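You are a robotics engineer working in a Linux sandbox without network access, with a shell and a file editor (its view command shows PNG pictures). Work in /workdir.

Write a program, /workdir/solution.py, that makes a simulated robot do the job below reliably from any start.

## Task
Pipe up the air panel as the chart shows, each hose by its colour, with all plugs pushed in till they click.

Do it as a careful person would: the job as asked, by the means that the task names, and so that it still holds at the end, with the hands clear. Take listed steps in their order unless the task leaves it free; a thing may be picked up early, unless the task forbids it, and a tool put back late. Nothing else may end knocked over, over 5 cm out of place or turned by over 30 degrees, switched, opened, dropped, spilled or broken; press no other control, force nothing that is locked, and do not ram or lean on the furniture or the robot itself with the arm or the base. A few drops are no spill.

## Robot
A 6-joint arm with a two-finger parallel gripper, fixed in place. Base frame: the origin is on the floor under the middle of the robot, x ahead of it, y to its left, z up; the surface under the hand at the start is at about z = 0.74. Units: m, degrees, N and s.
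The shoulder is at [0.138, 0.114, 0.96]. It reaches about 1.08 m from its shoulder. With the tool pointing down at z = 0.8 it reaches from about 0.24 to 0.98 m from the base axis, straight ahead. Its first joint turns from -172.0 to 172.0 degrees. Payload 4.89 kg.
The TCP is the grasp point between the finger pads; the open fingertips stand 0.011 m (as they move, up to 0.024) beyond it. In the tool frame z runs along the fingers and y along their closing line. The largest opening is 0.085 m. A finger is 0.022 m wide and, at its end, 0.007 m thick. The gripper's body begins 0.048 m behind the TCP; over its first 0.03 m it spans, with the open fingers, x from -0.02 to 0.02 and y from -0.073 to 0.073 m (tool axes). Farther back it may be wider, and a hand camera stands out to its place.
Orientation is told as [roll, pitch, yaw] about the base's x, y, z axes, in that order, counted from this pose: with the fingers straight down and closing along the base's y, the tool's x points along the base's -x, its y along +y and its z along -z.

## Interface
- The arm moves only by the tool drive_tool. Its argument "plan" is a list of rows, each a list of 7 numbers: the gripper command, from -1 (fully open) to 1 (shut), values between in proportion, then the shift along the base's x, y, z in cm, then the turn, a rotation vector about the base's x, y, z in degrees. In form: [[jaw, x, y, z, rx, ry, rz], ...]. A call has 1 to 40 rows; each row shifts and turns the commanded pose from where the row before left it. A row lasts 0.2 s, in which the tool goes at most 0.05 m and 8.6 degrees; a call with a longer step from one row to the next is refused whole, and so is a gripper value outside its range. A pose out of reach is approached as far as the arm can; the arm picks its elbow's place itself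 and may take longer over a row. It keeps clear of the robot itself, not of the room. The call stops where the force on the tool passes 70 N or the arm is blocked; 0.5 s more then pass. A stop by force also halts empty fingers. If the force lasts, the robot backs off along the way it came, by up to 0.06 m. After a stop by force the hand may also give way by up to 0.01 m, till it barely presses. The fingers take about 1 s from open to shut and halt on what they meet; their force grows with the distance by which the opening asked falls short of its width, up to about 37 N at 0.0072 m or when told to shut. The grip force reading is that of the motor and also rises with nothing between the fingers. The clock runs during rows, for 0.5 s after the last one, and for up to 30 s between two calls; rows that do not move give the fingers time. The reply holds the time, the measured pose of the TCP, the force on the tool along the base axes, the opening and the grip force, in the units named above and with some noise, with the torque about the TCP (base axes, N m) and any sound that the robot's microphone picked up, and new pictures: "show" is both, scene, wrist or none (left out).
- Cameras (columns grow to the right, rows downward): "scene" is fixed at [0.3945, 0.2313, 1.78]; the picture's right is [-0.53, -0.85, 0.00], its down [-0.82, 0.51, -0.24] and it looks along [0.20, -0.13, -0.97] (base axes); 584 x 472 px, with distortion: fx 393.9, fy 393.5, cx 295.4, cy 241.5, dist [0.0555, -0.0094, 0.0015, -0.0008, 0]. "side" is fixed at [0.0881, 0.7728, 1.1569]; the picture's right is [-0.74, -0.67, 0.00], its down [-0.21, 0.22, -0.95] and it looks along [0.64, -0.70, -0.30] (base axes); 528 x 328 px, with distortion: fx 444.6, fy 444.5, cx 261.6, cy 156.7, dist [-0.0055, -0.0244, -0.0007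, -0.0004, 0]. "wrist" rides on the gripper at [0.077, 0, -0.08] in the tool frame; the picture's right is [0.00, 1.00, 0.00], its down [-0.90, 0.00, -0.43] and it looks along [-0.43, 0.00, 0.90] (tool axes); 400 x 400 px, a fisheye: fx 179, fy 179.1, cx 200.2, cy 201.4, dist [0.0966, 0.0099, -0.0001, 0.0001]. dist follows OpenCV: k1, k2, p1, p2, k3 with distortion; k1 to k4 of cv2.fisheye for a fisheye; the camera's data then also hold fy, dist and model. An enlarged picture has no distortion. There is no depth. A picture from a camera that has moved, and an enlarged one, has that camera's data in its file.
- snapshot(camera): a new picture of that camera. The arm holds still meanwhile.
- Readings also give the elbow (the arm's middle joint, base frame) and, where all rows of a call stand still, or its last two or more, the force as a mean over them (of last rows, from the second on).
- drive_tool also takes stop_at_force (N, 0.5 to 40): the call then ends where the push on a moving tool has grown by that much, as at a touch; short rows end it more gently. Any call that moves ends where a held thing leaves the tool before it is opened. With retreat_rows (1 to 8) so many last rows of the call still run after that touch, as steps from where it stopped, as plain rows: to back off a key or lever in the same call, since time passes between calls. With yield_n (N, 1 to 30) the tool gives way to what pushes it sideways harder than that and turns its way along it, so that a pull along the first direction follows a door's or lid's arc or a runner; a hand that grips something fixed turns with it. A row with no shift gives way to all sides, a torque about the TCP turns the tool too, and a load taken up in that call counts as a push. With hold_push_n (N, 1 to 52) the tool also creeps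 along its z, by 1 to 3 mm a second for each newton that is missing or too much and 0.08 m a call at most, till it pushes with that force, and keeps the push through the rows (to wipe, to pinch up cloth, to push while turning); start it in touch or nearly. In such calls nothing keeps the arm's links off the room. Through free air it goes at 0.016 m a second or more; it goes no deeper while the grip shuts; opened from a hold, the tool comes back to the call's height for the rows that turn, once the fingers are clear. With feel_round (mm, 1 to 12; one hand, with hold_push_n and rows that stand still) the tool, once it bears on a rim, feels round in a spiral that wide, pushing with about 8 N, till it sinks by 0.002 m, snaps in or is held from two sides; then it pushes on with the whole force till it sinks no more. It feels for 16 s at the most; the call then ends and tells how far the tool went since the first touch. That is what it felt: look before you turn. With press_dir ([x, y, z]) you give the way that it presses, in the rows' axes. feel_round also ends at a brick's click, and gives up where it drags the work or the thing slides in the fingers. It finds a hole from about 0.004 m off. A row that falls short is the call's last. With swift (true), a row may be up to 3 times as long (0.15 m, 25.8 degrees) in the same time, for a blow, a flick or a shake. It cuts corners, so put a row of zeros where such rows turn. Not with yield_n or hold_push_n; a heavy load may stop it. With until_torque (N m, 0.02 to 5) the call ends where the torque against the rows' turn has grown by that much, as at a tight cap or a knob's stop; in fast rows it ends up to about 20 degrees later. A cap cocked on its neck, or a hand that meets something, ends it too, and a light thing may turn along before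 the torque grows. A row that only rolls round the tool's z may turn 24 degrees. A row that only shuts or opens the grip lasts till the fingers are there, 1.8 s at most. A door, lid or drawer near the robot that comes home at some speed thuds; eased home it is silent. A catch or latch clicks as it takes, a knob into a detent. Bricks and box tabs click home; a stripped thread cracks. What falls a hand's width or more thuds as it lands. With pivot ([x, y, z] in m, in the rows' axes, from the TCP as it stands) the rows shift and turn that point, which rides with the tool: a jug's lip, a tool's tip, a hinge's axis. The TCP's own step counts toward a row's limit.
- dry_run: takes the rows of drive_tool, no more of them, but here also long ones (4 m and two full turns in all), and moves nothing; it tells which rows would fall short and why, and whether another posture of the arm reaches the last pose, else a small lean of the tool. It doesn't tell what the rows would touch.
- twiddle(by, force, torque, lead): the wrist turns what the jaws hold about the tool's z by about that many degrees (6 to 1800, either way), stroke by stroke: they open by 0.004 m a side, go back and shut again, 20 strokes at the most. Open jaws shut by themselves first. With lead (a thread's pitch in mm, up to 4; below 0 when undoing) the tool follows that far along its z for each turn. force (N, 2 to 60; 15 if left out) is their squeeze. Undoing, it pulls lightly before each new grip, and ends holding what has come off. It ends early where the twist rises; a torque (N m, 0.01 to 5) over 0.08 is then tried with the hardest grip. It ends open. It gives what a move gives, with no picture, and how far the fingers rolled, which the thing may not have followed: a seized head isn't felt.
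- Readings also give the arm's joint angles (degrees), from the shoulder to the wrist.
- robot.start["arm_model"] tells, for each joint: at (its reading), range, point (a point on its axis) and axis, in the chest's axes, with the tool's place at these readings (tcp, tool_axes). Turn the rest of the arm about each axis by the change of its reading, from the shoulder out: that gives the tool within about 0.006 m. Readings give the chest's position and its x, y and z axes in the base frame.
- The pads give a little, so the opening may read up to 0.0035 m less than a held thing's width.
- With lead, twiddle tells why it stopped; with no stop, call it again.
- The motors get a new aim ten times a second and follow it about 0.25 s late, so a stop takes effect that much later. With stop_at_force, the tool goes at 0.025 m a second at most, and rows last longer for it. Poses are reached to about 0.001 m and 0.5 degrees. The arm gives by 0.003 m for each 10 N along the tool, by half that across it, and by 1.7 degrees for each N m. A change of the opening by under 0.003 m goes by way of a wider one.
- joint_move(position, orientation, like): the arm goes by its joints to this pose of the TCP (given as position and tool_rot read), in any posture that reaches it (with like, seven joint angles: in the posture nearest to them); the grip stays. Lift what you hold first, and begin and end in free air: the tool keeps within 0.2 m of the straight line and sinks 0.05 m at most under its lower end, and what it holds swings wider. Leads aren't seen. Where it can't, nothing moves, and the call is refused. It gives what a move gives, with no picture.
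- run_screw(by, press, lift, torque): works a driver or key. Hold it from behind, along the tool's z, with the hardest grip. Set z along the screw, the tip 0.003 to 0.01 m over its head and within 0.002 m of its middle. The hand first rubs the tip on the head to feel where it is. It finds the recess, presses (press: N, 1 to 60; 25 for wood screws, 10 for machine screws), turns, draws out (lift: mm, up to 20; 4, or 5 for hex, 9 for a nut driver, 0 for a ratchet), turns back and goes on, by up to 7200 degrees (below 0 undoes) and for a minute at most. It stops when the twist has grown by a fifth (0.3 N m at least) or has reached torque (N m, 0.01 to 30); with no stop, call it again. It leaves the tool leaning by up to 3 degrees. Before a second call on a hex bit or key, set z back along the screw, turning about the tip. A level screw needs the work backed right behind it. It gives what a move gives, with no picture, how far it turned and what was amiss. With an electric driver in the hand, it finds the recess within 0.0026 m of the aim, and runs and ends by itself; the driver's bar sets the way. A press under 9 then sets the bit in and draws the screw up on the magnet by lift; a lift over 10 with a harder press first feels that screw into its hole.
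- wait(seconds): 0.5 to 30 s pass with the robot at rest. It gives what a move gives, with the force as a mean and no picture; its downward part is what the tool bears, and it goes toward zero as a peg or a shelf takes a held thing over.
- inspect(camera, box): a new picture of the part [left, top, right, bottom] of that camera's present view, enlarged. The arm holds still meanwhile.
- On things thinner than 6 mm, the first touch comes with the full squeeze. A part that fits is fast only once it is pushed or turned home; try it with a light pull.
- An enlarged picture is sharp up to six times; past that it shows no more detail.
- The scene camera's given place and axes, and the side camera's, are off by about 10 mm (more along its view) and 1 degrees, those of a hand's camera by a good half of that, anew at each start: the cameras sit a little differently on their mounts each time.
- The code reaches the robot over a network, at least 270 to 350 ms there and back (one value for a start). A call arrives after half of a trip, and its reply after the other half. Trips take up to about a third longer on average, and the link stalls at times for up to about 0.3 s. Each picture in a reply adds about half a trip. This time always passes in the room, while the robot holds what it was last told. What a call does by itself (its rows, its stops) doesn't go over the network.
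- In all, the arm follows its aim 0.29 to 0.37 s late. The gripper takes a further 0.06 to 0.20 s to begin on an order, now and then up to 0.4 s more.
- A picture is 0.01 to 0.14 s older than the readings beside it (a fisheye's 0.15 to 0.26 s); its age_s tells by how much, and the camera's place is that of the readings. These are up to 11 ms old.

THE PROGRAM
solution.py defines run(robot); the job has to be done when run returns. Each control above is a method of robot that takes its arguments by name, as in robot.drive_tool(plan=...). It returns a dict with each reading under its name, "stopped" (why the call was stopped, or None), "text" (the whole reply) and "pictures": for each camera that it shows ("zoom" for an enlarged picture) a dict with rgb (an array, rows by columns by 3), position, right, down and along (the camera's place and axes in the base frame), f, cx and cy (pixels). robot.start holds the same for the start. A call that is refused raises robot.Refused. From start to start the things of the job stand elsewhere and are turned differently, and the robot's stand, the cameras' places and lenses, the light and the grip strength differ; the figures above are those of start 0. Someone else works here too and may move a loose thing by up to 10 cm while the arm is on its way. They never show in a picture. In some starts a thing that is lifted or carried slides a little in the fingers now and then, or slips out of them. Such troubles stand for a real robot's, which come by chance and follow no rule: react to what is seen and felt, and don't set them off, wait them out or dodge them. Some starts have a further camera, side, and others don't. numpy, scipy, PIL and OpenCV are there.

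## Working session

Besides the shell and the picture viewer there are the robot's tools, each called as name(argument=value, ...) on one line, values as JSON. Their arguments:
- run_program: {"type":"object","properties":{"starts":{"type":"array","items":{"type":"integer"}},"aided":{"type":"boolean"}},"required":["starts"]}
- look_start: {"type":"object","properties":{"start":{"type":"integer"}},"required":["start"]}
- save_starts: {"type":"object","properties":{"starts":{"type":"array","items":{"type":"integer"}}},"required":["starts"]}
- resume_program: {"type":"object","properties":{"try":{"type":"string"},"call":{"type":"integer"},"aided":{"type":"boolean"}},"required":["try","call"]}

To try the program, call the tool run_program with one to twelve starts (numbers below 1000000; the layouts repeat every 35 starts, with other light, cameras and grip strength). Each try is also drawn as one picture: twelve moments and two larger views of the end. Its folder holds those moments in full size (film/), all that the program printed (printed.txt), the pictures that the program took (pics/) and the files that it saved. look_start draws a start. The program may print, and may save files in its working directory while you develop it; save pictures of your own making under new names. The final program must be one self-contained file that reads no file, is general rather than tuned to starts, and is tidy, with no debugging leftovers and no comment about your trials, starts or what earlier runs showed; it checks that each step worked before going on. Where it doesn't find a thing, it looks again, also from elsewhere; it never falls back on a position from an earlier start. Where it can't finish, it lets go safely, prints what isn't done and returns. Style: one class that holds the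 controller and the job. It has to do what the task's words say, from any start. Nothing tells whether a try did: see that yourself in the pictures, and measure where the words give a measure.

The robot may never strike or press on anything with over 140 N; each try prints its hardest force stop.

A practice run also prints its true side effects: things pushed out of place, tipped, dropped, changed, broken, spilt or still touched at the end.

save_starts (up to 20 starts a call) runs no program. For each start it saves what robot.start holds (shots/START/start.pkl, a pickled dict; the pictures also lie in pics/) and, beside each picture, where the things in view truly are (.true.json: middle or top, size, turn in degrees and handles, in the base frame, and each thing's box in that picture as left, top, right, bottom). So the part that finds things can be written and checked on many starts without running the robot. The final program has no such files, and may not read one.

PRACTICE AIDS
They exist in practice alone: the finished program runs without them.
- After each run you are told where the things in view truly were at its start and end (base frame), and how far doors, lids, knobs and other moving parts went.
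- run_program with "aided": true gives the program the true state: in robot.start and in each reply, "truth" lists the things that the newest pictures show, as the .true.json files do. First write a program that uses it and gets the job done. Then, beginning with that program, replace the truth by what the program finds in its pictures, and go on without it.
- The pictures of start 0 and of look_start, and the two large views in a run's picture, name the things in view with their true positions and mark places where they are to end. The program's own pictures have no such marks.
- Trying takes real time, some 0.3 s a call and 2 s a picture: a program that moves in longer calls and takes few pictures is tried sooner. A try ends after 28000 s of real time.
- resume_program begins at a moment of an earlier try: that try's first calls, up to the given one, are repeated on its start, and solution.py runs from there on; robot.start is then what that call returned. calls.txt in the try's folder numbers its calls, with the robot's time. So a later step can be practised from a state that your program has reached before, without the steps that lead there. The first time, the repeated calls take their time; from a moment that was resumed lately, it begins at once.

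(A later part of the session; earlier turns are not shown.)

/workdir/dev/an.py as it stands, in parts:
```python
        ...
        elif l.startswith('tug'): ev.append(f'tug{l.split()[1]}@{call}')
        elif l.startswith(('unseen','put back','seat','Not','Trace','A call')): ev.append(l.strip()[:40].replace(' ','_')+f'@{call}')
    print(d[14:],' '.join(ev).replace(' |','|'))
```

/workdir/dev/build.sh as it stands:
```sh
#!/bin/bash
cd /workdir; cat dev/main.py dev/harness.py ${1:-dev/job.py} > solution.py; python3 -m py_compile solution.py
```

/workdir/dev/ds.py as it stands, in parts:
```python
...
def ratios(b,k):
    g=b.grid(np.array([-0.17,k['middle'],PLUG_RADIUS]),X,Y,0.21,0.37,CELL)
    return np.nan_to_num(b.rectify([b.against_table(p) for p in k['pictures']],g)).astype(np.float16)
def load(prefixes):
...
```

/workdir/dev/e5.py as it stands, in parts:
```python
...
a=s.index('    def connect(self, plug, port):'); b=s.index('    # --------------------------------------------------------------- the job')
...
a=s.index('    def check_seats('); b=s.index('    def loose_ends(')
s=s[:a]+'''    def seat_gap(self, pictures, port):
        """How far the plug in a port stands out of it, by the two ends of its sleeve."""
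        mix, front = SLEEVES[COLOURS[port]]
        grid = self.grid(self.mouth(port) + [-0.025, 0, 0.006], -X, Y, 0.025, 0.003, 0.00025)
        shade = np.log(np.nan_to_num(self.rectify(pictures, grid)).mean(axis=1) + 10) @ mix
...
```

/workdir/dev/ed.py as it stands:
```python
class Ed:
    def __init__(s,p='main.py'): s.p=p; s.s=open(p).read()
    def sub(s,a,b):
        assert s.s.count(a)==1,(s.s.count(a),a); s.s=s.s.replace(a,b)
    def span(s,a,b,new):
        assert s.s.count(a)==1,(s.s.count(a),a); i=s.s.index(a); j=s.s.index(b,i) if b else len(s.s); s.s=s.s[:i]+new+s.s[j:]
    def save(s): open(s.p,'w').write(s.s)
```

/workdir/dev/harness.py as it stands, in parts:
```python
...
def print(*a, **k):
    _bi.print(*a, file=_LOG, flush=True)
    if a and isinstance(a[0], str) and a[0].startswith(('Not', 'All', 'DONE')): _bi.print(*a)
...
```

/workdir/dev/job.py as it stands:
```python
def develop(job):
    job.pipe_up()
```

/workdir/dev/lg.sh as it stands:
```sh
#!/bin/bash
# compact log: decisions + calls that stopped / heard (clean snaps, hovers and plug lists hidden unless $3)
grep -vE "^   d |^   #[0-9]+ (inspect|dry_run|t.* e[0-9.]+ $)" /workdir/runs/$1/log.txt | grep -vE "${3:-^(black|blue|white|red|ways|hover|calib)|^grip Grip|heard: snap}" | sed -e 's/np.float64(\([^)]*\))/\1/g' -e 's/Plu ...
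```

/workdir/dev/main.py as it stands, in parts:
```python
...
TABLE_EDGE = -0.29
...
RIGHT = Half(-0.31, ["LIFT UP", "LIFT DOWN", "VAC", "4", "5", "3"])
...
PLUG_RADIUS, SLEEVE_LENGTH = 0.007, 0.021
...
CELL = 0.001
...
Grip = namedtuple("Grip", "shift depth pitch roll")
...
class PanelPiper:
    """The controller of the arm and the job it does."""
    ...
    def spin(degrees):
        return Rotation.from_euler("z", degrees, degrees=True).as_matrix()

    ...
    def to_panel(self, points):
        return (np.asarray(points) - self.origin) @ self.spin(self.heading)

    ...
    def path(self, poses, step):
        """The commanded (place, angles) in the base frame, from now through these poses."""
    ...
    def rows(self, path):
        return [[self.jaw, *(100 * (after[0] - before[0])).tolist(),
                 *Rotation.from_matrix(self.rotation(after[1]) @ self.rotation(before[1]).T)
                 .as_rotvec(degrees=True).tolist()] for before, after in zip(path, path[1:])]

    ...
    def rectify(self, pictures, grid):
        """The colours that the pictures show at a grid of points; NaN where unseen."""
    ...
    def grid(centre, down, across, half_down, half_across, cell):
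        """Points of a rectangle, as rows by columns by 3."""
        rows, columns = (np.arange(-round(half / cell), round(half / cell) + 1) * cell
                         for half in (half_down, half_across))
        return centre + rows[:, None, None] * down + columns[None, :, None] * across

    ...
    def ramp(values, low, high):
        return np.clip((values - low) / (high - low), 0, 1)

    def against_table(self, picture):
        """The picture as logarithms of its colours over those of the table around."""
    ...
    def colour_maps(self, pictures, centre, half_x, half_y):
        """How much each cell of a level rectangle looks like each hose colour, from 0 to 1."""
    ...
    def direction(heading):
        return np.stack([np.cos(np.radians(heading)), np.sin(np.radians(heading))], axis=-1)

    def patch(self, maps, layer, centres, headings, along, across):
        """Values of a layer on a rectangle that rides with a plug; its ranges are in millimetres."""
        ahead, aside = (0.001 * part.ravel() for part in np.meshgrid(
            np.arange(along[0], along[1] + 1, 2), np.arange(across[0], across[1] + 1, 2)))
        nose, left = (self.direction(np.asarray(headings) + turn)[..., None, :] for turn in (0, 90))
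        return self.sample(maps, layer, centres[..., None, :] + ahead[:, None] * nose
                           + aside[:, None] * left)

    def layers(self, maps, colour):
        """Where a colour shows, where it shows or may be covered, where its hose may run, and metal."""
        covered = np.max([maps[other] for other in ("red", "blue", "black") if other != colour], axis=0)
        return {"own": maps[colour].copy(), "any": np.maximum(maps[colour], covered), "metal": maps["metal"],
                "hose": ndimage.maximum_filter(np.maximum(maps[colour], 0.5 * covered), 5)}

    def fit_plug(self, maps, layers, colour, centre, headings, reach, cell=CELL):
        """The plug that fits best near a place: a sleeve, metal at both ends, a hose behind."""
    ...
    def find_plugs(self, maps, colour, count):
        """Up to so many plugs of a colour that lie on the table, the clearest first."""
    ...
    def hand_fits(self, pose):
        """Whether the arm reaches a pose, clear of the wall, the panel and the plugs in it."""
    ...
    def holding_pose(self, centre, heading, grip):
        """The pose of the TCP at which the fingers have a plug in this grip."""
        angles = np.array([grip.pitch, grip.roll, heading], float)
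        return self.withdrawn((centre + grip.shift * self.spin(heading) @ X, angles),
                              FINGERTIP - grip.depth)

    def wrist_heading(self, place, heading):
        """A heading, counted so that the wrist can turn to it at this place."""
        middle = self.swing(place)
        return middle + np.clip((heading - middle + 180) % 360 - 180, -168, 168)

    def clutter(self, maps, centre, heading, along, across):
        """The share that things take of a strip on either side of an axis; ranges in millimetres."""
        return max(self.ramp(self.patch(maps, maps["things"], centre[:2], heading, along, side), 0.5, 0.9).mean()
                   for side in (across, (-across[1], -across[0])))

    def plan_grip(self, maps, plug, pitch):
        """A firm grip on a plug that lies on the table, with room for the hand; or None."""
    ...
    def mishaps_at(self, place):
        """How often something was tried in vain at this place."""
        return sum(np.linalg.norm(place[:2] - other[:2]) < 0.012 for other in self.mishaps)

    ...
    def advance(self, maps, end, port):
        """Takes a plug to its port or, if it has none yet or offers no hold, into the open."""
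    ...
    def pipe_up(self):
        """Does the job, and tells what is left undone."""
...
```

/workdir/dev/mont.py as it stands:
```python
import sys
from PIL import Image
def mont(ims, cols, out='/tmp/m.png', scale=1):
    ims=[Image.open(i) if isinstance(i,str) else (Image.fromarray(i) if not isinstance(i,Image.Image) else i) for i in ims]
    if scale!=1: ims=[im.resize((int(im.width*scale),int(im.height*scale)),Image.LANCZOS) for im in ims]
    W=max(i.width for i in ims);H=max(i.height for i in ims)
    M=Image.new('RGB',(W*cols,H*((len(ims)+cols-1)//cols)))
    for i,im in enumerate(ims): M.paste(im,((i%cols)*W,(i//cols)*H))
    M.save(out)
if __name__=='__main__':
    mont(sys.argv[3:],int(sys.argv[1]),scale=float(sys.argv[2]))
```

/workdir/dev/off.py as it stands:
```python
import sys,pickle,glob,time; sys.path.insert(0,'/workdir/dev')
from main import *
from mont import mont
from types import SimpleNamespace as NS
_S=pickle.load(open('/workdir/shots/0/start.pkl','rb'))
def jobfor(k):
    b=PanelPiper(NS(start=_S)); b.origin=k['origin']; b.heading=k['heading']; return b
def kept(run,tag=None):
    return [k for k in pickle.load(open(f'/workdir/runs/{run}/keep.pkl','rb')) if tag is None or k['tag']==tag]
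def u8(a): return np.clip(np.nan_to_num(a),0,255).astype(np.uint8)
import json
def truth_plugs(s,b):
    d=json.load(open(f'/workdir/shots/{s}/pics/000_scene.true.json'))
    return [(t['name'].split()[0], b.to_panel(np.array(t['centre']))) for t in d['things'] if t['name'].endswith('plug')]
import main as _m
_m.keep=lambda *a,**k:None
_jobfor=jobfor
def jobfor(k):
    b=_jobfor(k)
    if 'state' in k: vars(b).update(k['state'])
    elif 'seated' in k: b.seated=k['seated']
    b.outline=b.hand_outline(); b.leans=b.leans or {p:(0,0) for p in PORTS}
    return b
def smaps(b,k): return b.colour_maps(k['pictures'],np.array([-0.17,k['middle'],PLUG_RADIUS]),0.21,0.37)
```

View /tmp/a.png

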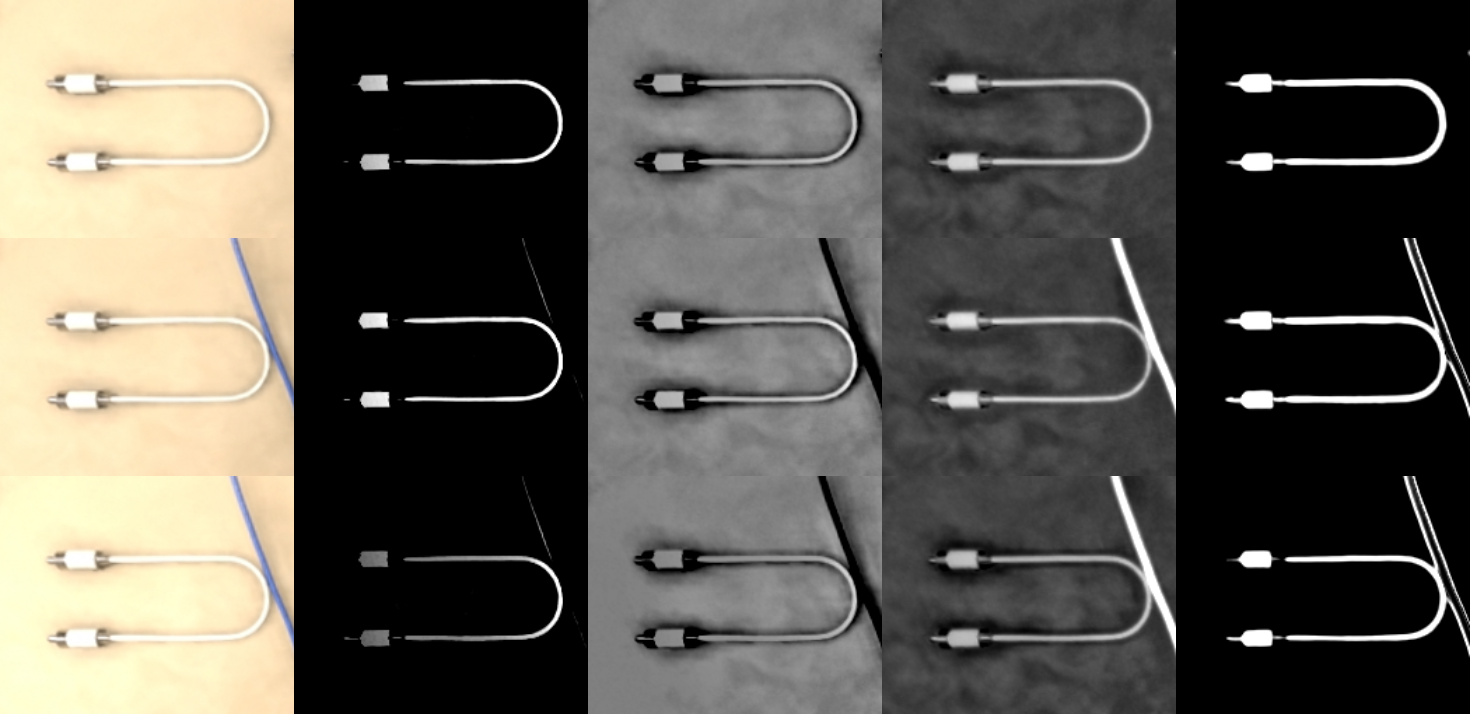

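```bash
cd /workdir/dev && cat > t42.py <<'E'
# cache of ratios for white evaluation
from off import *
import os
S=[];H=[]
for d in sorted(glob.glob('/workdir/runs/0[12]*')):
    run=os.path.basename(d)
    if run[:3] not in ('012','013','014','015','016','017','020','021'): continue
    try: ks=kept(run)
    except Exception: continue
    for k in ks:
        if 'state' not in k or k['tag'] not in ('survey','hover'): continue
        b=jobfor(k); ts={}
        for T in (k['truths'] if k['tag']=='survey' else k['truths'][-1:]):
            for t in ((T['things'] if isinstance(T,dict) else T) if T else []):
                if t['name'].endswith('plug') and t['name'].startswith('white'): ts[tuple(t['centre'])]=t
        P=[b.to_panel(np.array(c)) for c in ts]; P=[p for p in P if not (p[2]>0.033 and p[0]>-0.02)]
        if not P: continue
        if k['tag']=='survey':
            if k['middle']>-0.1: continue
            c=np.array([-0.17,k['middle'],PLUG_RADIUS]); g=b.grid(c,X,Y,0.21,0.37,CELL)
        else:
            P=[p for p in P if np.linalg.norm(p[:2]-k['place'][:2])<0.012]
            if not P: continue
            c=k['place']; g=b.grid(c,X,Y,0.08,0.08,CELL)
        R=b.rectify([b.against_table(p) for p in k['pictures']],g).astype(np.float16)
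        kk={x:k[x] for x in k if x not in ('truths',)}; kk['pictures']=[dict(position=k['pictures'][0]['position'])]
        (S if k['tag']=='survey' else H).append((run,kk,P,R,c))
print(len(S),len(H)); pickle.dump((S,H),open('/tmp/white.pkl','wb'))
E
python3 t42.py; ls -la /tmp/white.pkl
cat > t43.py <<'E'
from off import *
S,H=pickle.load(open('/tmp/white.pkl','rb'))
def mapsof(b,k,R,c,half):
    b.rectify=lambda p,g:R.astype(np.float32); b.against_table=lambda p:p
    return b.colour_maps(k['pictures'],c,*half)
for name,D,half in (('hover',H,(0.08,0.08)),('survey',S,(0.21,0.37))):
    V=[]
    for run,k,P,R,c in D:
        b=jobfor(k); m=mapsof(b,k,R,c,half); L=b.layers(m,'white'); R=np.nan_to_num(R.astype(np.float32))
        for p in P:
            f=b.fit_plug(m,L,'white',p,np.arange(-180,180,6),0.008,0.001)
            if np.linalg.norm(f.centre[:2]+0.005*b.direction(f.heading)-p[:2])>0.004: continue
            row=[f.score]
            for al,ac in (((-7,7),(-4,4)),((13,17),(-3,3)),((-16,-14),(-3,3)),((-40,-26),(0,0))):
                r,g,bl=(np.median(b.patch(m,R[...,i],f.centre[:2],f.heading,al,ac)) for i in range(3)); row+=[g,bl,bl-r]
            V.append(row)
    V=np.array(V); print(name,len(V),'score | sleeve g,b,b-r | collar | tail | hose')
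    for q in (0,2,10,50,90,98,100): print(q,np.percentile(V,q,axis=0).round(2))
E
python3 -c "
import numpy as np; np.set_printoptions(linewidth=200,suppress=True)
exec(open('t43.py').read())"
```

```text
310 102
-rw-r--r-- 1 agent agent 599921901 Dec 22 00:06 /tmp/white.pkl
hover 102 score | sleeve g,b,b-r | collar | tail | hose
0 [ 0.68  0.01  0.1   0.13 -0.96 -0.89 -0.84 -0.64 -0.53 -0.04 -0.35 -0.33 -0.03]
2 [ 0.78  0.1   0.19  0.13 -0.81 -0.72  0.02 -0.52 -0.51 -0.04 -0.23 -0.22 -0.01]
10 [ 0.87  0.13  0.24  0.15 -0.46 -0.42  0.07 -0.47 -0.46 -0.02 -0.16 -0.15  0.02]
50 [ 0.98  0.21  0.31  0.17 -0.23 -0.15  0.13 -0.38 -0.36  0.01  0.11  0.2   0.15]
90 [ 1.02  0.29  0.4   0.19 -0.05  0.06  0.19 -0.27 -0.26  0.06  0.24  0.36  0.19]
98 [ 1.04  0.35  0.47  0.2   0.03  0.14  0.21 -0.18 -0.14  0.1   0.32  0.45  0.2 ]
100 [ 1.04  0.38  0.51  0.25  0.09  0.16  0.21 -0.13 -0.1   0.66  0.34  0.46  0.25]
survey 403 score | sleeve g,b,b-r | collar | tail | hose
0 [ 0.26 -0.15 -0.05  0.12 -0.53 -0.44 -0.03 -0.67 -0.67 -0.26 -0.33 -0.22  0.  ]
2 [ 0.8  -0.05  0.07  0.13 -0.42 -0.35  0.07 -0.59 -0.54 -0.23 -0.19 -0.15  0.02]
10 [ 0.9   0.11  0.27  0.16 -0.3  -0.23  0.1  -0.51 -0.46  0.02 -0.09 -0.06  0.05]
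50 [ 0.97  0.23  0.34  0.18 -0.13 -0.04  0.15 -0.36 -0.31  0.06  0.11  0.22  0.14]
90 [ 1.01  0.26  0.37  0.23  0.07  0.19  0.19 -0.23 -0.17  0.1   0.24  0.35  0.2 ]
98 [ 1.03  0.33  0.44  0.28  0.28  0.39  0.21 -0.17 -0.12  0.14  0.29  0.4   0.26]
100 [ 1.06  0.35  0.46  0.29  0.32  0.43  0.23 -0.12 -0.09  0.48  0.35  0.45  0.36]
```

```bash
cd /workdir/dev && cat > t44.py <<'E'
from off import *
from multiprocessing import Pool
np.set_printoptions(linewidth=200,suppress=True,precision=3)
S,H=pickle.load(open('/tmp/white.pkl','rb'))
C={'old':(1,-0.05,0.1),'b0.05-0.2':(2,0.05,0.2),'b0-0.18':(2,0,0.18),'b0.03-0.15':(2,0.03,0.15),'b-0.03-0.13':(2,-0.03,0.13),'g-0.12-0.04':(1,-0.12,0.04)}
def one(a):
    name,i=a; run,k,P,R,c=(H if name=='hover' else S)[i]; half=(0.08,0.08) if name=='hover' else (0.21,0.37)
    b=jobfor(k); b.mishaps=[]; R=R.astype(np.float32); b.rectify=lambda p,g:R; b.against_table=lambda p:p
    m=b.colour_maps(k['pictures'],c,*half); R=np.nan_to_num(R); plain=(1-np.maximum(m['red'],m['blue']))**2; out={}
    for n,(ch,lo,hi) in C.items():
        m['white']=plain*b.ramp(R[...,ch],lo,hi)*b.ramp(R[...,2]-R[...,0],0.04,0.11); rows=[]; fp=0
        if name=='hover': F=[b.fit_plug(m,b.layers(m,'white'),'white',k['place'],k['plug_heading']+np.arange(-14,15,2),0.009)]
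        else: F=b.find_plugs(m,'white',5)
        Cs=[f.centre[:2]+0.005*b.direction(f.heading) for f in F]
        for p in P:
            if p[0]<TABLE_EDGE: continue
            j=min(range(len(F)),key=lambda j:np.linalg.norm(Cs[j]-p[:2]),default=None)
            if j is None or np.linalg.norm(Cs[j]-p[:2])>0.007: rows.append([0,np.nan,np.nan]); continue
            e=(Cs[j]-p[:2])@b.spin(F[j].heading)[:2,:2]; rows.append([F[j].score,*(1000*e)])
        fp=max([f.score for f,q in zip(F,Cs) if all(np.linalg.norm(q-p[:2])>0.012 for p in P)],default=0)
        out[n]=(rows,fp,run,k['call'])
    return out
for name,D in (('hover',H),('survey',S)):
    res=Pool(2).map(one,[(name,i) for i in range(len(D))])
    for n in C:
        V=np.array([r for o in res for r in o[n][0]]); fp=np.array([o[n][1] for o in res])
        print(name,n,len(V),'missed',(V[:,0]==0).sum(),'score q0,2,10,50',np.percentile(V[V[:,0]>0,0],[0,2,10,50]),'along',np.nanpercentile(V[:,1],[2,50,98]),'across',np.nanpercentile(V[:,2],[2,50,98]),'fp',(fp>0).sum(),np.sort(fp)[-3:])
E
python3 t44.py
```

```text
hover old 102 missed 0 score q0,2,10,50 [0.692 0.81  0.878 0.992] along [-1.866  0.567  2.868] across [-1.992 -0.141  1.703] fp 0 [0 0 0]
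hover b0.05-0.2 102 missed 0 score q0,2,10,50 [0.681 0.779 0.869 0.985] along [-2.202  0.716  2.869] across [-1.992 -0.174  1.909] fp 0 [0 0 0]
hover b0-0.18 102 missed 0 score q0,2,10,50 [0.738 0.822 0.89  1.   ] along [-1.864  0.567  2.868] across [-1.992 -0.149  1.693] fp 0 [0 0 0]
hover b0.03-0.15 102 missed 0 score q0,2,10,50 [0.741 0.825 0.891 1.004] along [-2.202  0.68   2.838] across [-2.001 -0.169  1.693] fp 0 [0 0 0]
hover b-0.03-0.13 102 missed 0 score q0,2,10,50 [0.791 0.843 0.916 1.012] along [-1.866  0.68   2.868] across [-1.992 -0.149  1.55 ] fp 0 [0 0 0]
hover g-0.12-0.04 102 missed 0 score q0,2,10,50 [0.797 0.855 0.921 1.014] along [-1.691  0.681  2.869] across [-2.001 -0.149  1.55 ] fp 0 [0 0 0]
survey old 494 missed 9 score q0,2,10,50 [0.759 0.845 0.915 0.983] along [-2.714  1.876  4.964] across [-3.195 -0.426  2.076] fp 54 [0.778 0.787 0.856]
survey b0.05-0.2 494 missed 7 score q0,2,10,50 [0.787 0.864 0.914 0.975] along [-2.897  1.887  4.957] across [-3.104 -0.423  1.986] fp 28 [0.77  0.786 0.847]
survey b0-0.18 494 missed 5 score q0,2,10,50 [0.704 0.878 0.924 0.987] along [-1.982  1.87   4.902] across [-3.172 -0.325  2.076] fp 57 [0.788 0.815 0.857]
survey b0.03-0.15 494 missed 4 score q0,2,10,50 [0.743 0.879 0.927 0.992] along [-2.439  1.876  5.098] across [-3.388 -0.391  2.076] fp 59 [0.805 0.825 0.862]
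survey b-0.03-0.13 494 missed 3 score q0,2,10,50 [0.79  0.89  0.939 0.999] along [-1.978  1.843  4.902] across [-3.413 -0.287  2.076] fp 84 [0.812 0.83  0.866]
survey g-0.12-0.04 494 missed 5 score q0,2,10,50 [0.703 0.885 0.944 1.004] along [-1.957  1.866  4.886] across [-3.413 -0.301  2.076] fp 93 [0.812 0.818 0.869]
```

```bash
cd /workdir/dev && cat > t45.py <<'E'
from off import *
import os
seen={}
for d in sorted(glob.glob('/workdir/runs/0[12]*')):
    run=os.path.basename(d)
    try: ks=[k for k in kept(run) if k['tag'] in('survey','hover')]
    except Exception: continue
    for k in ks:
        for p in k['pictures']:
            im=p['rgb']; t=cv2.medianBlur(cv2.resize(im,(60,60),interpolation=cv2.INTER_AREA),9).reshape(-1,3)
            seen.setdefault(run.split('start')[1],[]).append([np.percentile(t[:,2],97),np.percentile(t[:,2],50),np.percentile(t[:,0],50)])
r=sorted((np.max(v,axis=0)[0],s,np.min(v,axis=0)[1],np.median(v,axis=0)[1:].tolist()) for s,v in seen.items())
print(len(r)); [print(x) for x in r[:5]+r[-8:]]
E
python3 t45.py
```

```text
38
(np.float64(150.0), '14', np.float64(80.0), [108.0, 155.0])
(np.float64(153.0), '0', np.float64(83.0), [106.0, 147.0])
(np.float64(153.0), '62', np.float64(94.0), [115.0, 141.0])
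(np.float64(157.0), '16', np.float64(99.0), [117.5, 149.5])
(np.float64(160.0), '68', np.float64(85.0), [125.5, 163.0])
(np.float64(209.0), '61', np.float64(128.0), [148.25, 184.0])
(np.float64(210.0), '22', np.float64(127.0), [149.0, 195.0])
(np.float64(210.0), '59', np.float64(129.0), [154.0, 207.0])
(np.float64(211.0), '32', np.float64(143.0), [161.5, 200.5])
(np.float64(219.0), '20', np.float64(102.0), [133.5, 181.0])
(np.float64(227.0599999999995), '18', np.float64(114.0), [146.5, 178.0])
(np.float64(230.0), '64', np.float64(127.0), [162.0, 223.0])
(np.float64(231.0), '23', np.float64(141.0), [169.0, 219.0])
```

```bash
cd /workdir/dev && cp main.py main_v6.py && python3 - <<'E'
from ed import Ed
e=Ed()
e.sub('''        return dict(picture, rgb=np.log((rgb + np.float32(10)) / (table + np.float32(10))))
''','''        ratios = np.log((rgb + np.float32(10)) / (table + np.float32(10)))
        # What is burnt out is whiter than it reads.
        burnt = (rgb.min(axis=-1) > 250) & (table[..., 2] < 245)
        ratios[burnt, 2] = np.maximum(ratios[burnt, 2], 0.18)
        return dict(picture, rgb=ratios)
''')
e.sub('self.ramp(green, -0.05, 0.1) * self.ramp(blue - red, 0.04, 0.11)','self.ramp(blue, 0.01, 0.16) * self.ramp(blue - red, 0.04, 0.11)')
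e.span('    def plan_grip(','    def grip_as_taken','''    def plan_grip(self, maps, plug, pitch, crowded=False):
        """A firm grip on a plug that lies on the table, with room for the hand; or None.

        A crowded grip puts up with a hose beside the plug: the fingertips stay above it.
        """
        heading = self.wrist_heading(plug.centre, plug.heading)
        shifts = {shift: self.clutter(maps, plug.centre, heading, 1000 * shift + np.array([-11, 11]), (9, 15))
                  for shift in (-0.002, -0.005, 0.001)}
        for shift in sorted(shifts, key=shifts.get):
            free = shifts[shift] <= 0.025
            if not plug.score or not (free or crowded):
                break
            for roll in (0, 5, -5, 10, -10, 15, -15):
                tilt, lean = np.radians([abs(pitch), abs(roll)])
                depth = ((PLUG_RADIUS - 0.001 - 0.0125 * np.sin(lean)) / np.cos(lean)
                         - 0.011 * np.sin(tilt)) / np.cos(tilt)
                grip = Grip(shift, depth if free else min(depth, 0.003), pitch, roll)
                if depth > 0.002 and self.hand_fits(self.holding_pose(plug.centre, heading, grip)):
                    print("clutter", round(shifts[shift], 2)) if not free else None  #DEV
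                    return grip
        return None

''')
e.sub('def advance(self, maps, end, port):','def advance(self, maps, end, port, crowded):')
e.sub('if port and plug.score and self.mishaps_at(plug.centre) < 2:','if port and plug.score and self.mishaps_at(plug.centre) % 3 < 2:')
e.sub('grip = self.plan_grip(close, seen, self.leans[port][0])','grip = self.plan_grip(close, seen, self.leans[port][0], crowded)')
e.sub('self.advance(maps, end, port)','self.advance(maps, end, port, crowded=in_vain > 0)')
e.save()
E
grep -h "heard: snap" ../runs/02[01]*/log.txt | grep -o " o0\.[0-9]*" | sort | uniq -c
cat > job_crowd.py <<'E'
def develop(job):
    # stress test: 3 before the white hose, crowded grips at once
    RIGHT.ports[:] = ["LIFT UP", "LIFT DOWN", "5", "3", "VAC", "4"]
    adv = job.advance
    job.advance = lambda maps, end, port, crowded: adv(maps, end, port, True)
    job.in_the_way = lambda port, plug: False
    job.pipe_up()
E
sed -i "s/('unseen','put back'/('unseen','clutter','put back'/" an.py; ./build.sh dev/job_crowd.py
```

```text
      3  o0.0132
      3  o0.0133
     10  o0.0134
     29  o0.0135
     27  o0.0136
     31  o0.0137
     19  o0.0138
     23  o0.0139
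     28  o0.014
     29  o0.0141
     13  o0.0142
      5  o0.0143
```

run_program(starts=[64,68,61,62,63,59], aided=true)

```text
start 64: the program crashed; ended at 558 s after 205 calls; force stops 0; side effects: none; picture: runs/022_start64/film.png
truly, at the start (base frame, m): black air hose middle [0.674, 0.471, 0.744]; black hose plug middle [0.602, 0.352, 0.747], turned 157.0 degrees; black hose plug middle [0.653, 0.335, 0.747], turned 162.0 degrees; black air hose middle [0.733, 0.459, 0.742]; black hose plug middle [0.712, 0.322, 0.747], turned -1.0 degrees; black hose plug middle [0.766, 0.325, 0.747], turned 166.0 degrees; blue air hose middle [0.623, -0.139, 0.742]; blue hose plug middle [0.583, -0.007, 0.747], turned -164.0 degrees; blue hose plug middle [0.639, -0.002, 0.747], turned -165.0 degrees; white air hose middle [0.679, 0.095, 0.743]; white hose plug middle [0.65, 0.177, 0.747], turned -54.0 degrees; white hose plug middle [0.706, 0.178, 0.747], turned -120.0 degrees; blue air hose middle [0.767, -0.085, 0.742]; blue hose plug middle [0.718, 0.045, 0.747], turned -155.0 degrees; blue hose plug middle [0.774, 0.054, 0.747], turned -160.0 degrees; red air hose middle [0.769, 0.306, 0.746]
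truly, at the end (base frame, m): black air hose middle [0.746, 0.356, 0.767]; black hose plug middle [0.824, 0.52, 0.78], turned -91.0 degrees; black hose plug middle [0.824, 0.191, 0.781], turned 74.0 degrees; black air hose middle [0.7, 0.34, 0.755]; black hose plug middle [0.824, 0.233, 0.78], turned -115.0 degrees; black hose plug middle [0.824, 0.445, 0.78], turned -95.0 degrees; blue air hose middle [0.724, -0.024, 0.762]; blue hose plug middle [0.824, 0.149, 0.78], turned 94.0 degrees; blue hose plug middle [0.824, -0.195, 0.78], turned -86.0 degrees; white air hose middle [0.745, 0.045, 0.771]; white hose plug middle [0.824, 0.107, 0.78], turned 93.0 degrees; white hose plug middle [0.824, -0.015, 0.78], turned 92.0 degrees; blue air hose middle [0.694, -0.013, 0.755]; blue hose plug middle [0.824, 0.065, 0.78], turned -92.0 degrees; blue hose plug middle [0.824, -0.09, 0.78], turned 92.0 degrees; red air hose middle [0.782, 0.296, 0.754]
All hoses are plugged in.
Traceback (most recent call last):
  File "solution.py", line 1034, in run
    finally: _pickle.dump(KEEP, open('keep.pkl', 'wb'))
             ~~~~~~~~~~~~^^^^^^^^^^^^^^^^^^^^^^^^^^^^^^
AttributeError: Can't get local object 'develop.<locals>.<lambda>'

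start 68: the program crashed; ended at 590 s after 217 calls; force stops 0; side effects: none; picture: runs/022_start68/film.png
truly, at the start (base frame, m): black air hose middle [0.668, 0.659, 0.742]; black hose plug middle [0.583, 0.549, 0.747], turned -16.0 degrees; black hose plug middle [0.633, 0.525, 0.747], turned -14.0 degrees; black air hose middle [0.564, 0.544, 0.744]; black hose plug middle [0.575, 0.407, 0.747], turned 21.0 degrees; black hose plug middle [0.628, 0.424, 0.747], turned 22.0 degrees; blue air hose middle [0.563, -0.086, 0.742]; blue hose plug middle [0.532, 0.049, 0.747], turned -168.0 degrees; blue hose plug middle [0.588, 0.05, 0.747], turned -169.0 degrees; white air hose middle [0.568, 0.151, 0.743]; white hose plug middle [0.556, 0.238, 0.747], turned -64.0 degrees; white hose plug middle [0.611, 0.227, 0.747], turned -129.0 degrees; blue air hose middle [0.689, -0.08, 0.742]; blue hose plug middle [0.682, 0.059, 0.747], turned -178.0 degrees; blue hose plug middle [0.737, 0.05, 0.747], turned -179.0 degrees; red air hose middle [0.729, 0.382, 0.746]
truly, at the end (base frame, m): black air hose middle [0.649, 0.443, 0.756]; black hose plug middle [0.774, 0.334, 0.78], turned -98.0 degrees; black hose plug middle [0.774, 0.545, 0.78], turned 89.0 degrees; black air hose middle [0.668, 0.457, 0.761]; black hose plug middle [0.774, 0.291, 0.78], turned -93.0 degrees; black hose plug middle [0.774, 0.62, 0.78], turned -91.0 degrees; blue air hose middle [0.674, 0.077, 0.762]; blue hose plug middle [0.774, 0.249, 0.78], turned 89.0 degrees; blue hose plug middle [0.774, -0.095, 0.78], turned 96.0 degrees; white air hose middle [0.696, 0.145, 0.77]; white hose plug middle [0.774, 0.207, 0.78], turned 90.0 degrees; white hose plug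 middle [0.774, 0.085, 0.78], turned 103.0 degrees; blue air hose middle [0.645, 0.079, 0.755]; blue hose plug middle [0.774, 0.165, 0.78], turned 86.0 degrees; blue hose plug middle [0.774, 0.01, 0.78], turned 84.0 degrees; red air hose middle [0.719, 0.414, 0.756]
All hoses are plugged in.
Traceback (most recent call last):
  File "solution.py", line 1034, in run
    finally: _pickle.dump(KEEP, open('keep.pkl', 'wb'))
             ~~~~~~~~~~~~^^^^^^^^^^^^^^^^^^^^^^^^^^^^^^
AttributeError: Can't get local object 'develop.<locals>.<lambda>'

start 61: the program crashed; ended at 750 s after 272 calls; force stops 0; side effects: none; picture: runs/022_start61/film.png
truly, at the start (base frame, m): black air hose middle [0.69, 0.437, 0.742]; black hose plug middle [0.592, 0.34, 0.747], turned 11.0 degrees; black hose plug middle [0.638, 0.309, 0.747], turned -2.0 degrees; black air hose middle [0.733, 0.538, 0.744]; black hose plug middle [0.727, 0.4, 0.747], turned -17.0 degrees; black hose plug middle [0.78, 0.408, 0.747], turned 29.0 degrees; blue air hose middle [0.582, -0.11, 0.742]; blue hose plug middle [0.591, 0.029, 0.747], turned 169.0 degrees; blue hose plug middle [0.645, 0.014, 0.747], turned 177.0 degrees; white air hose middle [0.595, 0.099, 0.743]; white hose plug middle [0.586, 0.186, 0.747], turned -87.0 degrees; white hose plug middle [0.64, 0.174, 0.747], turned -113.0 degrees; blue air hose middle [0.783, -0.2, 0.742]; blue hose plug middle [0.72, -0.077, 0.747], turned -154.0 degrees; blue hose plug middle [0.774, -0.062, 0.747], turned -155.0 degrees; red air hose middle [0.776, 0.281, 0.746]
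truly, at the end (base frame, m): black air hose middle [0.748, 0.364, 0.763]; black hose plug middle [0.824, 0.191, 0.78], turned -103.0 degrees; black hose plug middle [0.824, 0.52, 0.78], turned -90.0 degrees; black air hose middle [0.728, 0.335, 0.766]; black hose plug middle [0.824, 0.233, 0.78], turned -95.0 degrees; black hose plug middle [0.824, 0.445, 0.779], turned 104.0 degrees; blue air hose middle [0.747, -0.024, 0.767]; blue hose plug middle [0.824, -0.195, 0.78], turned -100.0 degrees; blue hose plug middle [0.823, 0.148, 0.781], turned 76.0 degrees; white air hose middle [0.745, 0.044, 0.774]; white hose plug middle [0.824, 0.107, 0.781], turned 80.0 degrees; white hose plug middle [0.824, -0.015, 0.78], turned 82.0 degrees; blue air hose middle [0.694, -0.015, 0.755]; blue hose plug middle [0.824, 0.065, 0.78], turned 95.0 degrees; blue hose plug middle [0.824, -0.09, 0.78], turned -174.0 degrees; red air hose middle [0.769, 0.313, 0.756]
All hoses are plugged in.
Traceback (most recent call last):
  File "solution.py", line 1034, in run
    finally: _pickle.dump(KEEP, open('keep.pkl', 'wb'))
             ~~~~~~~~~~~~^^^^^^^^^^^^^^^^^^^^^^^^^^^^^^
AttributeError: Can't get local object 'develop.<locals>.<lambda>'

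start 62: the program crashed; ended at 646 s after 241 calls; force stops 0; side effects: none; picture: runs/022_start62/film.png
truly, at the start (base frame, m): black air hose middle [0.672, 0.455, 0.743]; black hose plug middle [0.614, 0.33, 0.747], turned 163.0 degrees; black hose plug middle [0.668, 0.317, 0.747], turned 166.0 degrees; black air hose middle [0.736, 0.542, 0.744]; black hose plug middle [0.75, 0.418, 0.747], turned 25.0 degrees; black hose plug middle [0.793, 0.407, 0.747], turned 16.0 degrees; blue air hose middle [0.544, -0.153, 0.731]; blue hose plug middle [0.583, -0.021, 0.747], turned 149.0 degrees; blue hose plug middle [0.632, -0.05, 0.747], turned 148.0 degrees; white air hose middle [0.687, 0.068, 0.743]; white hose plug middle [0.65, 0.147, 0.747], turned -60.0 degrees; white hose plug middle [0.706, 0.153, 0.747], turned -93.0 degrees; blue air hose middle [0.739, -0.075, 0.743]; blue hose plug middle [0.674, 0.048, 0.747], turned 148.0 degrees; blue hose plug middle [0.727, 0.064, 0.747], turned -136.0 degrees; red air hose middle [0.768, 0.29, 0.746]
truly, at the end (base frame, m): black air hose middle [0.719, 0.36, 0.762]; black hose plug middle [0.824, 0.191, 0.78], turned 84.0 degrees; black hose plug middle [0.824, 0.52, 0.78], turned -91.0 degrees; black air hose middle [0.704, 0.35, 0.756]; black hose plug middle [0.824, 0.233, 0.78], turned 91.0 degrees; black hose plug middle [0.824, 0.445, 0.78], turned 91.0 degrees; blue air hose middle [0.713, -0.037, 0.767]; blue hose plug middle [0.824, 0.065, 0.78], turned 100.0 degrees; blue hose plug middle [0.824, -0.09, 0.78], turned 90.0 degrees; white air hose middle [0.746, 0.042, 0.783]; white hose plug middle [0.824, 0.107, 0.78], turned 88.0 degrees; white hose plug middle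 [0.824, -0.015, 0.78], turned -93.0 degrees; blue air hose middle [0.724, -0.025, 0.784]; blue hose plug middle [0.824, 0.149, 0.78], turned 92.0 degrees; blue hose plug middle [0.824, -0.195, 0.78], turned -97.0 degrees; red air hose middle [0.769, 0.314, 0.756]
All hoses are plugged in.
Traceback (most recent call last):
  File "solution.py", line 1034, in run
    finally: _pickle.dump(KEEP, open('keep.pkl', 'wb'))
             ~~~~~~~~~~~~^^^^^^^^^^^^^^^^^^^^^^^^^^^^^^
AttributeError: Can't get local object 'develop.<locals>.<lambda>'

start 63: the program crashed; ended at 564 s after 205 calls; force stops 0; side effects: none; picture: runs/022_start63/film.png
truly, at the start (base frame, m): black air hose middle [0.616, 0.566, 0.743]; black hose plug middle [0.58, 0.437, 0.747], turned -12.0 degrees; black hose plug middle [0.63, 0.425, 0.747], turned 4.0 degrees; black air hose middle [0.58, 0.432, 0.742]; black hose plug middle [0.511, 0.312, 0.747], turned 150.0 degrees; black hose plug middle [0.564, 0.293, 0.747], turned 2.0 degrees; blue air hose middle [0.511, -0.178, 0.742]; blue hose plug middle [0.503, -0.039, 0.747], turned -178.0 degrees; blue hose plug middle [0.558, -0.047, 0.747], turned -179.0 degrees; white air hose middle [0.483, 0.083, 0.743]; white hose plug middle [0.498, 0.169, 0.747], turned -109.0 degrees; white hose plug middle [0.547, 0.142, 0.747], turned -156.0 degrees; blue air hose middle [0.693, -0.149, 0.742]; blue hose plug middle [0.622, -0.034, 0.747], turned -147.0 degrees; blue hose plug middle [0.672, -0.009, 0.747], turned -148.0 degrees; red air hose middle [0.672, 0.261, 0.75]
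truly, at the end (base frame, m): black air hose middle [0.603, 0.349, 0.756]; black hose plug middle [0.724, 0.233, 0.78], turned -96.0 degrees; black hose plug middle [0.724, 0.445, 0.78], turned -96.0 degrees; black air hose middle [0.619, 0.359, 0.762]; black hose plug middle [0.724, 0.191, 0.78], turned -98.0 degrees; black hose plug middle [0.724, 0.52, 0.78], turned -94.0 degrees; blue air hose middle [0.624, -0.022, 0.76]; blue hose plug middle [0.724, 0.149, 0.779], turned -96.0 degrees; blue hose plug middle [0.724, -0.195, 0.78], turned -93.0 degrees; white air hose middle [0.645, 0.045, 0.771]; white hose plug middle [0.723, 0.107, 0.781], turned 82.0 degrees; white hose plug middle [0.724, -0.015, 0.78], turned -107.0 degrees; blue air hose middle [0.597, 0.011, 0.756]; blue hose plug middle [0.724, 0.065, 0.78], turned -94.0 degrees; blue hose plug middle [0.723, -0.089, 0.78], turned -107.0 degrees; red air hose middle [0.666, 0.314, 0.763]
All hoses are plugged in.
Traceback (most recent call last):
  File "solution.py", line 1034, in run
    finally: _pickle.dump(KEEP, open('keep.pkl', 'wb'))
             ~~~~~~~~~~~~^^^^^^^^^^^^^^^^^^^^^^^^^^^^^^
AttributeError: Can't get local object 'develop.<locals>.<lambda>'

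start 59: the program crashed; ended at 538 s after 205 calls; force stops 0; side effects: none; picture: runs/022_start59/film.png
truly, at the start (base frame, m): black air hose middle [0.675, 0.609, 0.742]; black hose plug middle [0.676, 0.471, 0.747], turned 16.0 degrees; black hose plug middle [0.73, 0.482, 0.747], turned 29.0 degrees; black air hose middle [0.699, 0.474, 0.744]; black hose plug middle [0.641, 0.35, 0.747], turned -9.0 degrees; black hose plug middle [0.696, 0.337, 0.747], turned -8.0 degrees; blue air hose middle [0.602, -0.107, 0.742]; blue hose plug middle [0.608, 0.032, 0.747], turned 177.0 degrees; blue hose plug middle [0.662, 0.018, 0.747], turned 176.0 degrees; white air hose middle [0.658, 0.13, 0.743]; white hose plug middle [0.639, 0.211, 0.747], turned -40.0 degrees; white hose plug middle [0.695, 0.212, 0.747], turned -158.0 degrees; blue air hose middle [0.696, -0.054, 0.742]; blue hose plug middle [0.682, 0.088, 0.747], turned -143.0 degrees; blue hose plug middle [0.736, 0.073, 0.747], turned 170.0 degrees; red air hose middle [0.788, 0.317, 0.746]
truly, at the end (base frame, m): black air hose middle [0.699, 0.396, 0.756]; black hose plug middle [0.824, 0.283, 0.78], turned -95.0 degrees; black hose plug middle [0.824, 0.495, 0.78], turned -94.0 degrees; black air hose middle [0.718, 0.407, 0.758]; black hose plug middle [0.824, 0.241, 0.78], turned -94.0 degrees; black hose plug middle [0.824, 0.57, 0.78], turned -91.0 degrees; blue air hose middle [0.724, 0.026, 0.761]; blue hose plug middle [0.824, 0.199, 0.78], turned 90.0 degrees; blue hose plug middle [0.824, -0.145, 0.78], turned 103.0 degrees; white air hose middle [0.746, 0.101, 0.77]; white hose plug middle [0.824, 0.157, 0.78], turned 90.0 degrees; white hose plug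 middle [0.824, 0.035, 0.78], turned 91.0 degrees; blue air hose middle [0.696, 0.023, 0.755]; blue hose plug middle [0.824, 0.115, 0.78], turned 121.0 degrees; blue hose plug middle [0.824, -0.04, 0.78], turned 97.0 degrees; red air hose middle [0.769, 0.36, 0.759]
All hoses are plugged in.
Traceback (most recent call last):
  File "solution.py", line 1034, in run
    finally: _pickle.dump(KEEP, open('keep.pkl', 'wb'))
             ~~~~~~~~~~~~^^^^^^^^^^^^^^^^^^^^^^^^^^^^^^
AttributeError: Can't get local object 'develop.<locals>.<lambda>'
```

```bash
cd /workdir/dev && python3 an.py 022; cat > job_crowd.py <<'E'
_adv = PanelPiper.advance
PanelPiper.advance = lambda self, maps, end, port, crowded: _adv(self, maps, end, port, True)
PanelPiper.in_the_way = lambda self, port, plug: False
def develop(job):
    # stress test: 3 before the white hose, crowded grips at once
    RIGHT.ports[:] = ["LIFT UP", "LIFT DOWN", "5", "3", "VAC", "4"]
    job.pipe_up()
E
./build.sh dev/job_crowd.py
```

```text
022_start59 |IN|OUT|P|UP|DOWN clutter_0.54@89|5 clutter_0.16@105|3 clutter_0.26@121|VAC|4|1|2
022_start61 |IN|OUT|P|UP|DOWN clutter_0.35@89 stop@92|DOWN|5 stop@118|5|VAC|3 clutter_0.19@157|4|1 tug7@192 stop@197|2|1 tug13@220|1 clutter_0.53@234|1 unseen@245|1 unseen@250|1
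022_start62 |IN|OUT|P|UP|(blue) tug2@87 stop@92|DOWN clutter_0.19@101|5|3 clutter_0.21@133|VAC|4 stop@174 stop@177 stop@180 put_back@181|4|1|2
022_start63 |IN clutter_0.07@22|OUT|P|UP|DOWN|5|3 clutter_0.66@121|VAC|4|1|2
022_start64 |IN|P|OUT|UP|DOWN|5|3|VAC|4|1|2
022_start68 |IN|OUT|P|UP|DOWN|5|(blue) tug2@119|3|VAC|4|1|2 clutter_0.11@200
```

```bash
cd /workdir/dev && ./lg.sh 022_start61 190 "^(calib|ways)|heard: snap" | sed -n '/LIFT DOWN$/,$p' | grep -vE "^(blue|white|red) " | head -70; ls ../runs/022_start61 ../runs/022_start61/pics | head -30
```

```text
--> 'blue', ([-0.193, -0.266]), 76.0 snp.float32(1.015)) LIFT DOWN
hover [-0.001 -0.001  0.   ] 0.0 1.0
clutter 0.35
grip Grip(shift=-0.002, depth=0.003, pitch=0, roll=0)
   #92 t249.4 n16 p[0.642, 0.005, 0.774] F[0.9, -0.1, 0.9] o0.021 ["stopped in row 15: force
--> 'blue', ([-0.248, -0.251]), 76.0 snp.float32(1.054)) LIFT DOWN
hover [ 0.001 -0.001  0.   ] 2.0 1.05
grip Grip(shift=-0.002, depth=0.006, pitch=0, roll=0)
retreat
--> 'blue', ([-0.173, -0.251]), 74.0 snp.float32(1.043)) 5
hover [ 0.    -0.001  0.   ] 0.0 1.03
grip Grip(shift=-0.002, depth=0.006, pitch=0, roll=0)
   #118 t328.9 n16 p[0.663, 0.021, 0.769] F[-0.4, 0.4, -0.1] o0.021 ["stopped in row 16: force
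--> 'blue', ([-0.171, -0.252]), 76.0 snp.float32(1.045)) 5
hover [ 0.    -0.001  0.   ] 2.0 1.03
grip Grip(shift=0.001, depth=0.006, pitch=0, roll=0)
--> 'white', ([-0.198, -0.103]), 78.0 snp.float32(0.964)) VAC
hover [ 0.    -0.004  0.   ] 0.0 1.0
grip Grip(shift=-0.002, depth=0.006, pitch=0, roll=0)
--> 'blue', ([-0.162, -0.249]), 84.0 snp.float32(1.000)) 3
hover [0. 0. 0.] 2.0 0.96
clutter 0.19
grip Grip(shift=0.001, depth=0.003, pitch=0, roll=0)
retreat
--> 'white', ([-0.161, -0.169]), 102.0 snp.float32(1.010)) 4
hover [ 0.001 -0.003  0.   ] 2.0 0.99
grip Grip(shift=-0.002, depth=0.006, pitch=0, roll=0)
black [('STOP OUT', 0, 1.0), ('STOP IN', 0, 1.0), ([-0.238, 0.073], -130, np.float32(1.03)), ([-0.055, 0.158], -34, np.float32(0.83))]
--> 'black', ([-0.055,  0.158]), -34.0 snp.float32(0.827)) 1
hover [-0.001  0.001  0.   ] -2.0 0.84
grip None
tug 7 [-0.096  0.182  0.   ] -29 (0, 0) -> [-0.136  0.172] plug to [-0.095  0.148] 0.066
   #197 t546.0 n17 p[0.739, 0.456, 0.770] F[0.7, -0.2, 2.9] o0.011 ["stopped in row 17: force
black [('STOP OUT', 0, 1.0), ('STOP IN', 0, 1.0), ([-0.238, 0.073], -130, np.float32(1.02)), ([-0.049, 0.158], -28, np.float32(0.83))]
--> 'black', ([-0.238,  0.073]), -130.0 snp.float32(1.019)) 2
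hover [0.001 0.002 0.   ] 2.0 1.02
grip Grip(shift=-0.002, depth=0.006, pitch=0, roll=0)
black [('STOP OUT', 0, 1.0), ('2', 0, 1.0), ('STOP IN', 0, 1.0), ([-0.044, 0.159], -18, np.float32(0.82))]
--> 'black', ([-0.044,  0.159]), -18.0 snp.float32(0.816)) 1
hover [-0.001  0.001  0.   ] -4.0 0.99
grip None
tug 13 [-0.11   0.184  0.   ] -21 (0, 0) -> [-0.16   0.124] plug to [-0.094  0.109] 0.062
black [('STOP OUT', 0, 1.0), ('2', 0, 1.0), ('STOP IN', 0, 1.0), ([-0.099, 0.153], 34, np.float32(0.88))]
--> 'black', ([-0.099,  0.153]), 34.0 snp.float32(0.880)) 1
hover [0. 0. 0.] 0.0 0.91
clutter 0.53
grip Grip(shift=-0.005, depth=0.003, pitch=0, roll=0)
black [('STOP OUT', 0, 1.0), ('2', 0, 1.0), ('STOP IN', 0, 1.0), ([-0.038, 0.173], 30, np.float32(0.79))]
--> 'black', ([-0.038,  0.173]), 30.0 snp.float32(0.790)) 1
hover [-0.002 -0.003  0.   ] -12.0 0.61
unseen
black [('STOP OUT', 0, 1.0), ('2', 0, 1.0), ('STOP IN', 0, 1.0), ([-0.033, 0.289], 54, np.float32(0.98))]
--> 'black', ([-0.033,  0.289]), 54.0 snp.float32(0.981)) 1
hover [-0.009 -0.009  0.   ] -14.0 -0.0
unseen
black [('STOP OUT', 0, 1.0), ('2', 0, 1.0), ('STOP IN', 0, 1.0), ([-0.063, 0.337], 76, np.float32(0.88))]
--> 'black', ([-0.063,  0.337]), 76.0 snp.float32(0.877)) 1
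hover [0.002 0.001 0.   ] 2.0 0.93
grip Grip(shift=-0.002, depth=0.003, pitch=0, roll=-10)
All hoses are plugged in.
../runs/022_start61:
calls.txt
film
film.png
keep.pkl
log.txt
pics
printed.txt
solution.py

../runs/022_start61/pics:
000_scene.json
000_scene.png
000_side.json
000_side.png
000_wrist.json
000_wrist.png
004_zoom.json
004_zoom.png
006_zoom.json
006_zoom.png
009_zoom.json
009_zoom.png
011_zoom.json
011_zoom.png
014_zoom.json
014_zoom.png
017_zoom.json
017_zoom.png
019_zoom.json
```

```bash
cd /workdir/dev && grep -E "^   #2(3[0-9]|4[0-9]|5[0-9])" ../runs/022_start61/log.txt | cut -c1-170; cat > pv.py <<'E'
from off import *
run=sys.argv[1]; out=[]
for c in sys.argv[2:]:
    f=glob.glob(f'/workdir/runs/{run}/pics/{int(c):03d}_*.png')
    for x in f:
        im=cv2.imread(x)[...,::-1]; im=np.ascontiguousarray(cv2.resize(im,(370,370))); cv2.putText(im,c,(5,360),0,0.6,(255,255,0),2); out.append(im)
mont(out,4,out='/tmp/a.png')
E
python3 pv.py 022_start61 189 190 192 217 218 220 231 232 234 242 243 245 247 248 250 252 253 255
```

```text
   #230 t638.8 n8 p[0.7237, 0.3947, 1.0396] r[0.1, 0.0, 0.2] F[0.2, 0.3, -0.7] o0.0211 e52.0 
   #231 inspect 
   #232 inspect 
   #233 t648.2 n7 p[0.7982, 0.469, 0.9014] r[-0.2, -0.2, 34.0] F[0.5, -0.6, 0.1] o0.0211 e32.1 
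   #234 inspect 
   #235 t650.1 n1 p[0.7983, 0.4689, 0.9016] r[-0.2, -0.2, 34.0] F[0.4, 0.1, 1.3] o0.0211 e32.1 
   #236 t652.4 n6 p[0.7338, 0.4258, 0.8371] r[0.0, 0.3, 34.0] F[0.0, -0.3, -0.8] o0.0211 e62.9 
   #237 t656.6 n16 p[0.7344, 0.4251, 0.7677] r[-0.1, -0.2, 34.0] F[-0.7, 0.3, -0.1] o0.0211 e65.7 
   #238 t658.5 n1 p[0.7346, 0.4253, 0.7764] r[-0.2, -0.6, 33.9] F[-1.8, -2.9, 16.6] o0.003 e65.8 
   #239 t661.0 n1 p[0.7347, 0.4253, 0.7769] r[-0.2, -0.6, 33.9] F[-0.3, -0.2, 0.3] o0.021 e65.9 
   #240 t662.9 n4 p[0.7327, 0.4236, 0.8364] r[-0.1, -0.2, 33.9] F[-0.2, -0.2, 0.0] o0.021 e64.0 
   #241 t665.6 n8 p[0.7223, 0.4651, 1.0401] r[0.0, 0.1, 0.4] F[0.0, 0.5, 0.7] o0.021 e39.4 
   #242 inspect 
   #243 inspect 
   #244 t674.2 n7 p[0.8177, 0.4584, 0.8975] r[0.0, -0.1, 30.1] F[0.2, 0.1, 0.1] o0.021 e26.3 
   #245 inspect 
   #246 t677.4 n7 p[0.7241, 0.4643, 1.0388] r[-0.1, 0.1, -0.1] F[0.1, 0.2, 0.4] o0.021 e39.2 
   #247 inspect 
   #248 inspect 
   #249 t686.2 n9 p[0.7463, 0.545, 0.8995] r[0.0, -0.1, 54.0] F[0.3, 0.1, -0.2] o0.021 e31.4 
   #250 inspect 
   #251 t689.7 n9 p[0.7222, 0.3254, 1.041] r[0.1, -0.1, 0.2] F[-0.6, -0.3, 0.6] o0.021 e61.2 
   #252 inspect 
   #253 inspect 
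   #254 t699.5 n12 p[0.7028, 0.6025, 0.8984] r[0.3, 0.0, 76.3] F[-0.2, 0.2, -0.7] o0.021 e28.2 
   #255 inspect 
   #256 t701.4 n1 p[0.7029, 0.6024, 0.8984] r[0.2, 0.0, 76.2] F[0.9, 0.0, 0.7] o0.021 e28.3 
   #257 t703.5 n5 p[0.759, 0.6146, 0.8353] r[-9.8, -0.1, 78.2] F[0.1, -1.0, 0.4] o0.021 e21.0 
   #258 t707.7 n16 p[0.7727, 0.6113, 0.7663] r[-9.8, -0.1, 78.2] F[-0.3, 0.0, 0.4] o0.021 e19.1 
   #259 t709.3 n1 p[0.7726, 0.6114, 0.7662] r[-10.1, 0.3, 78.2] F[-0.2, 0.3, -0.5] o0.0136 e18.4 
```

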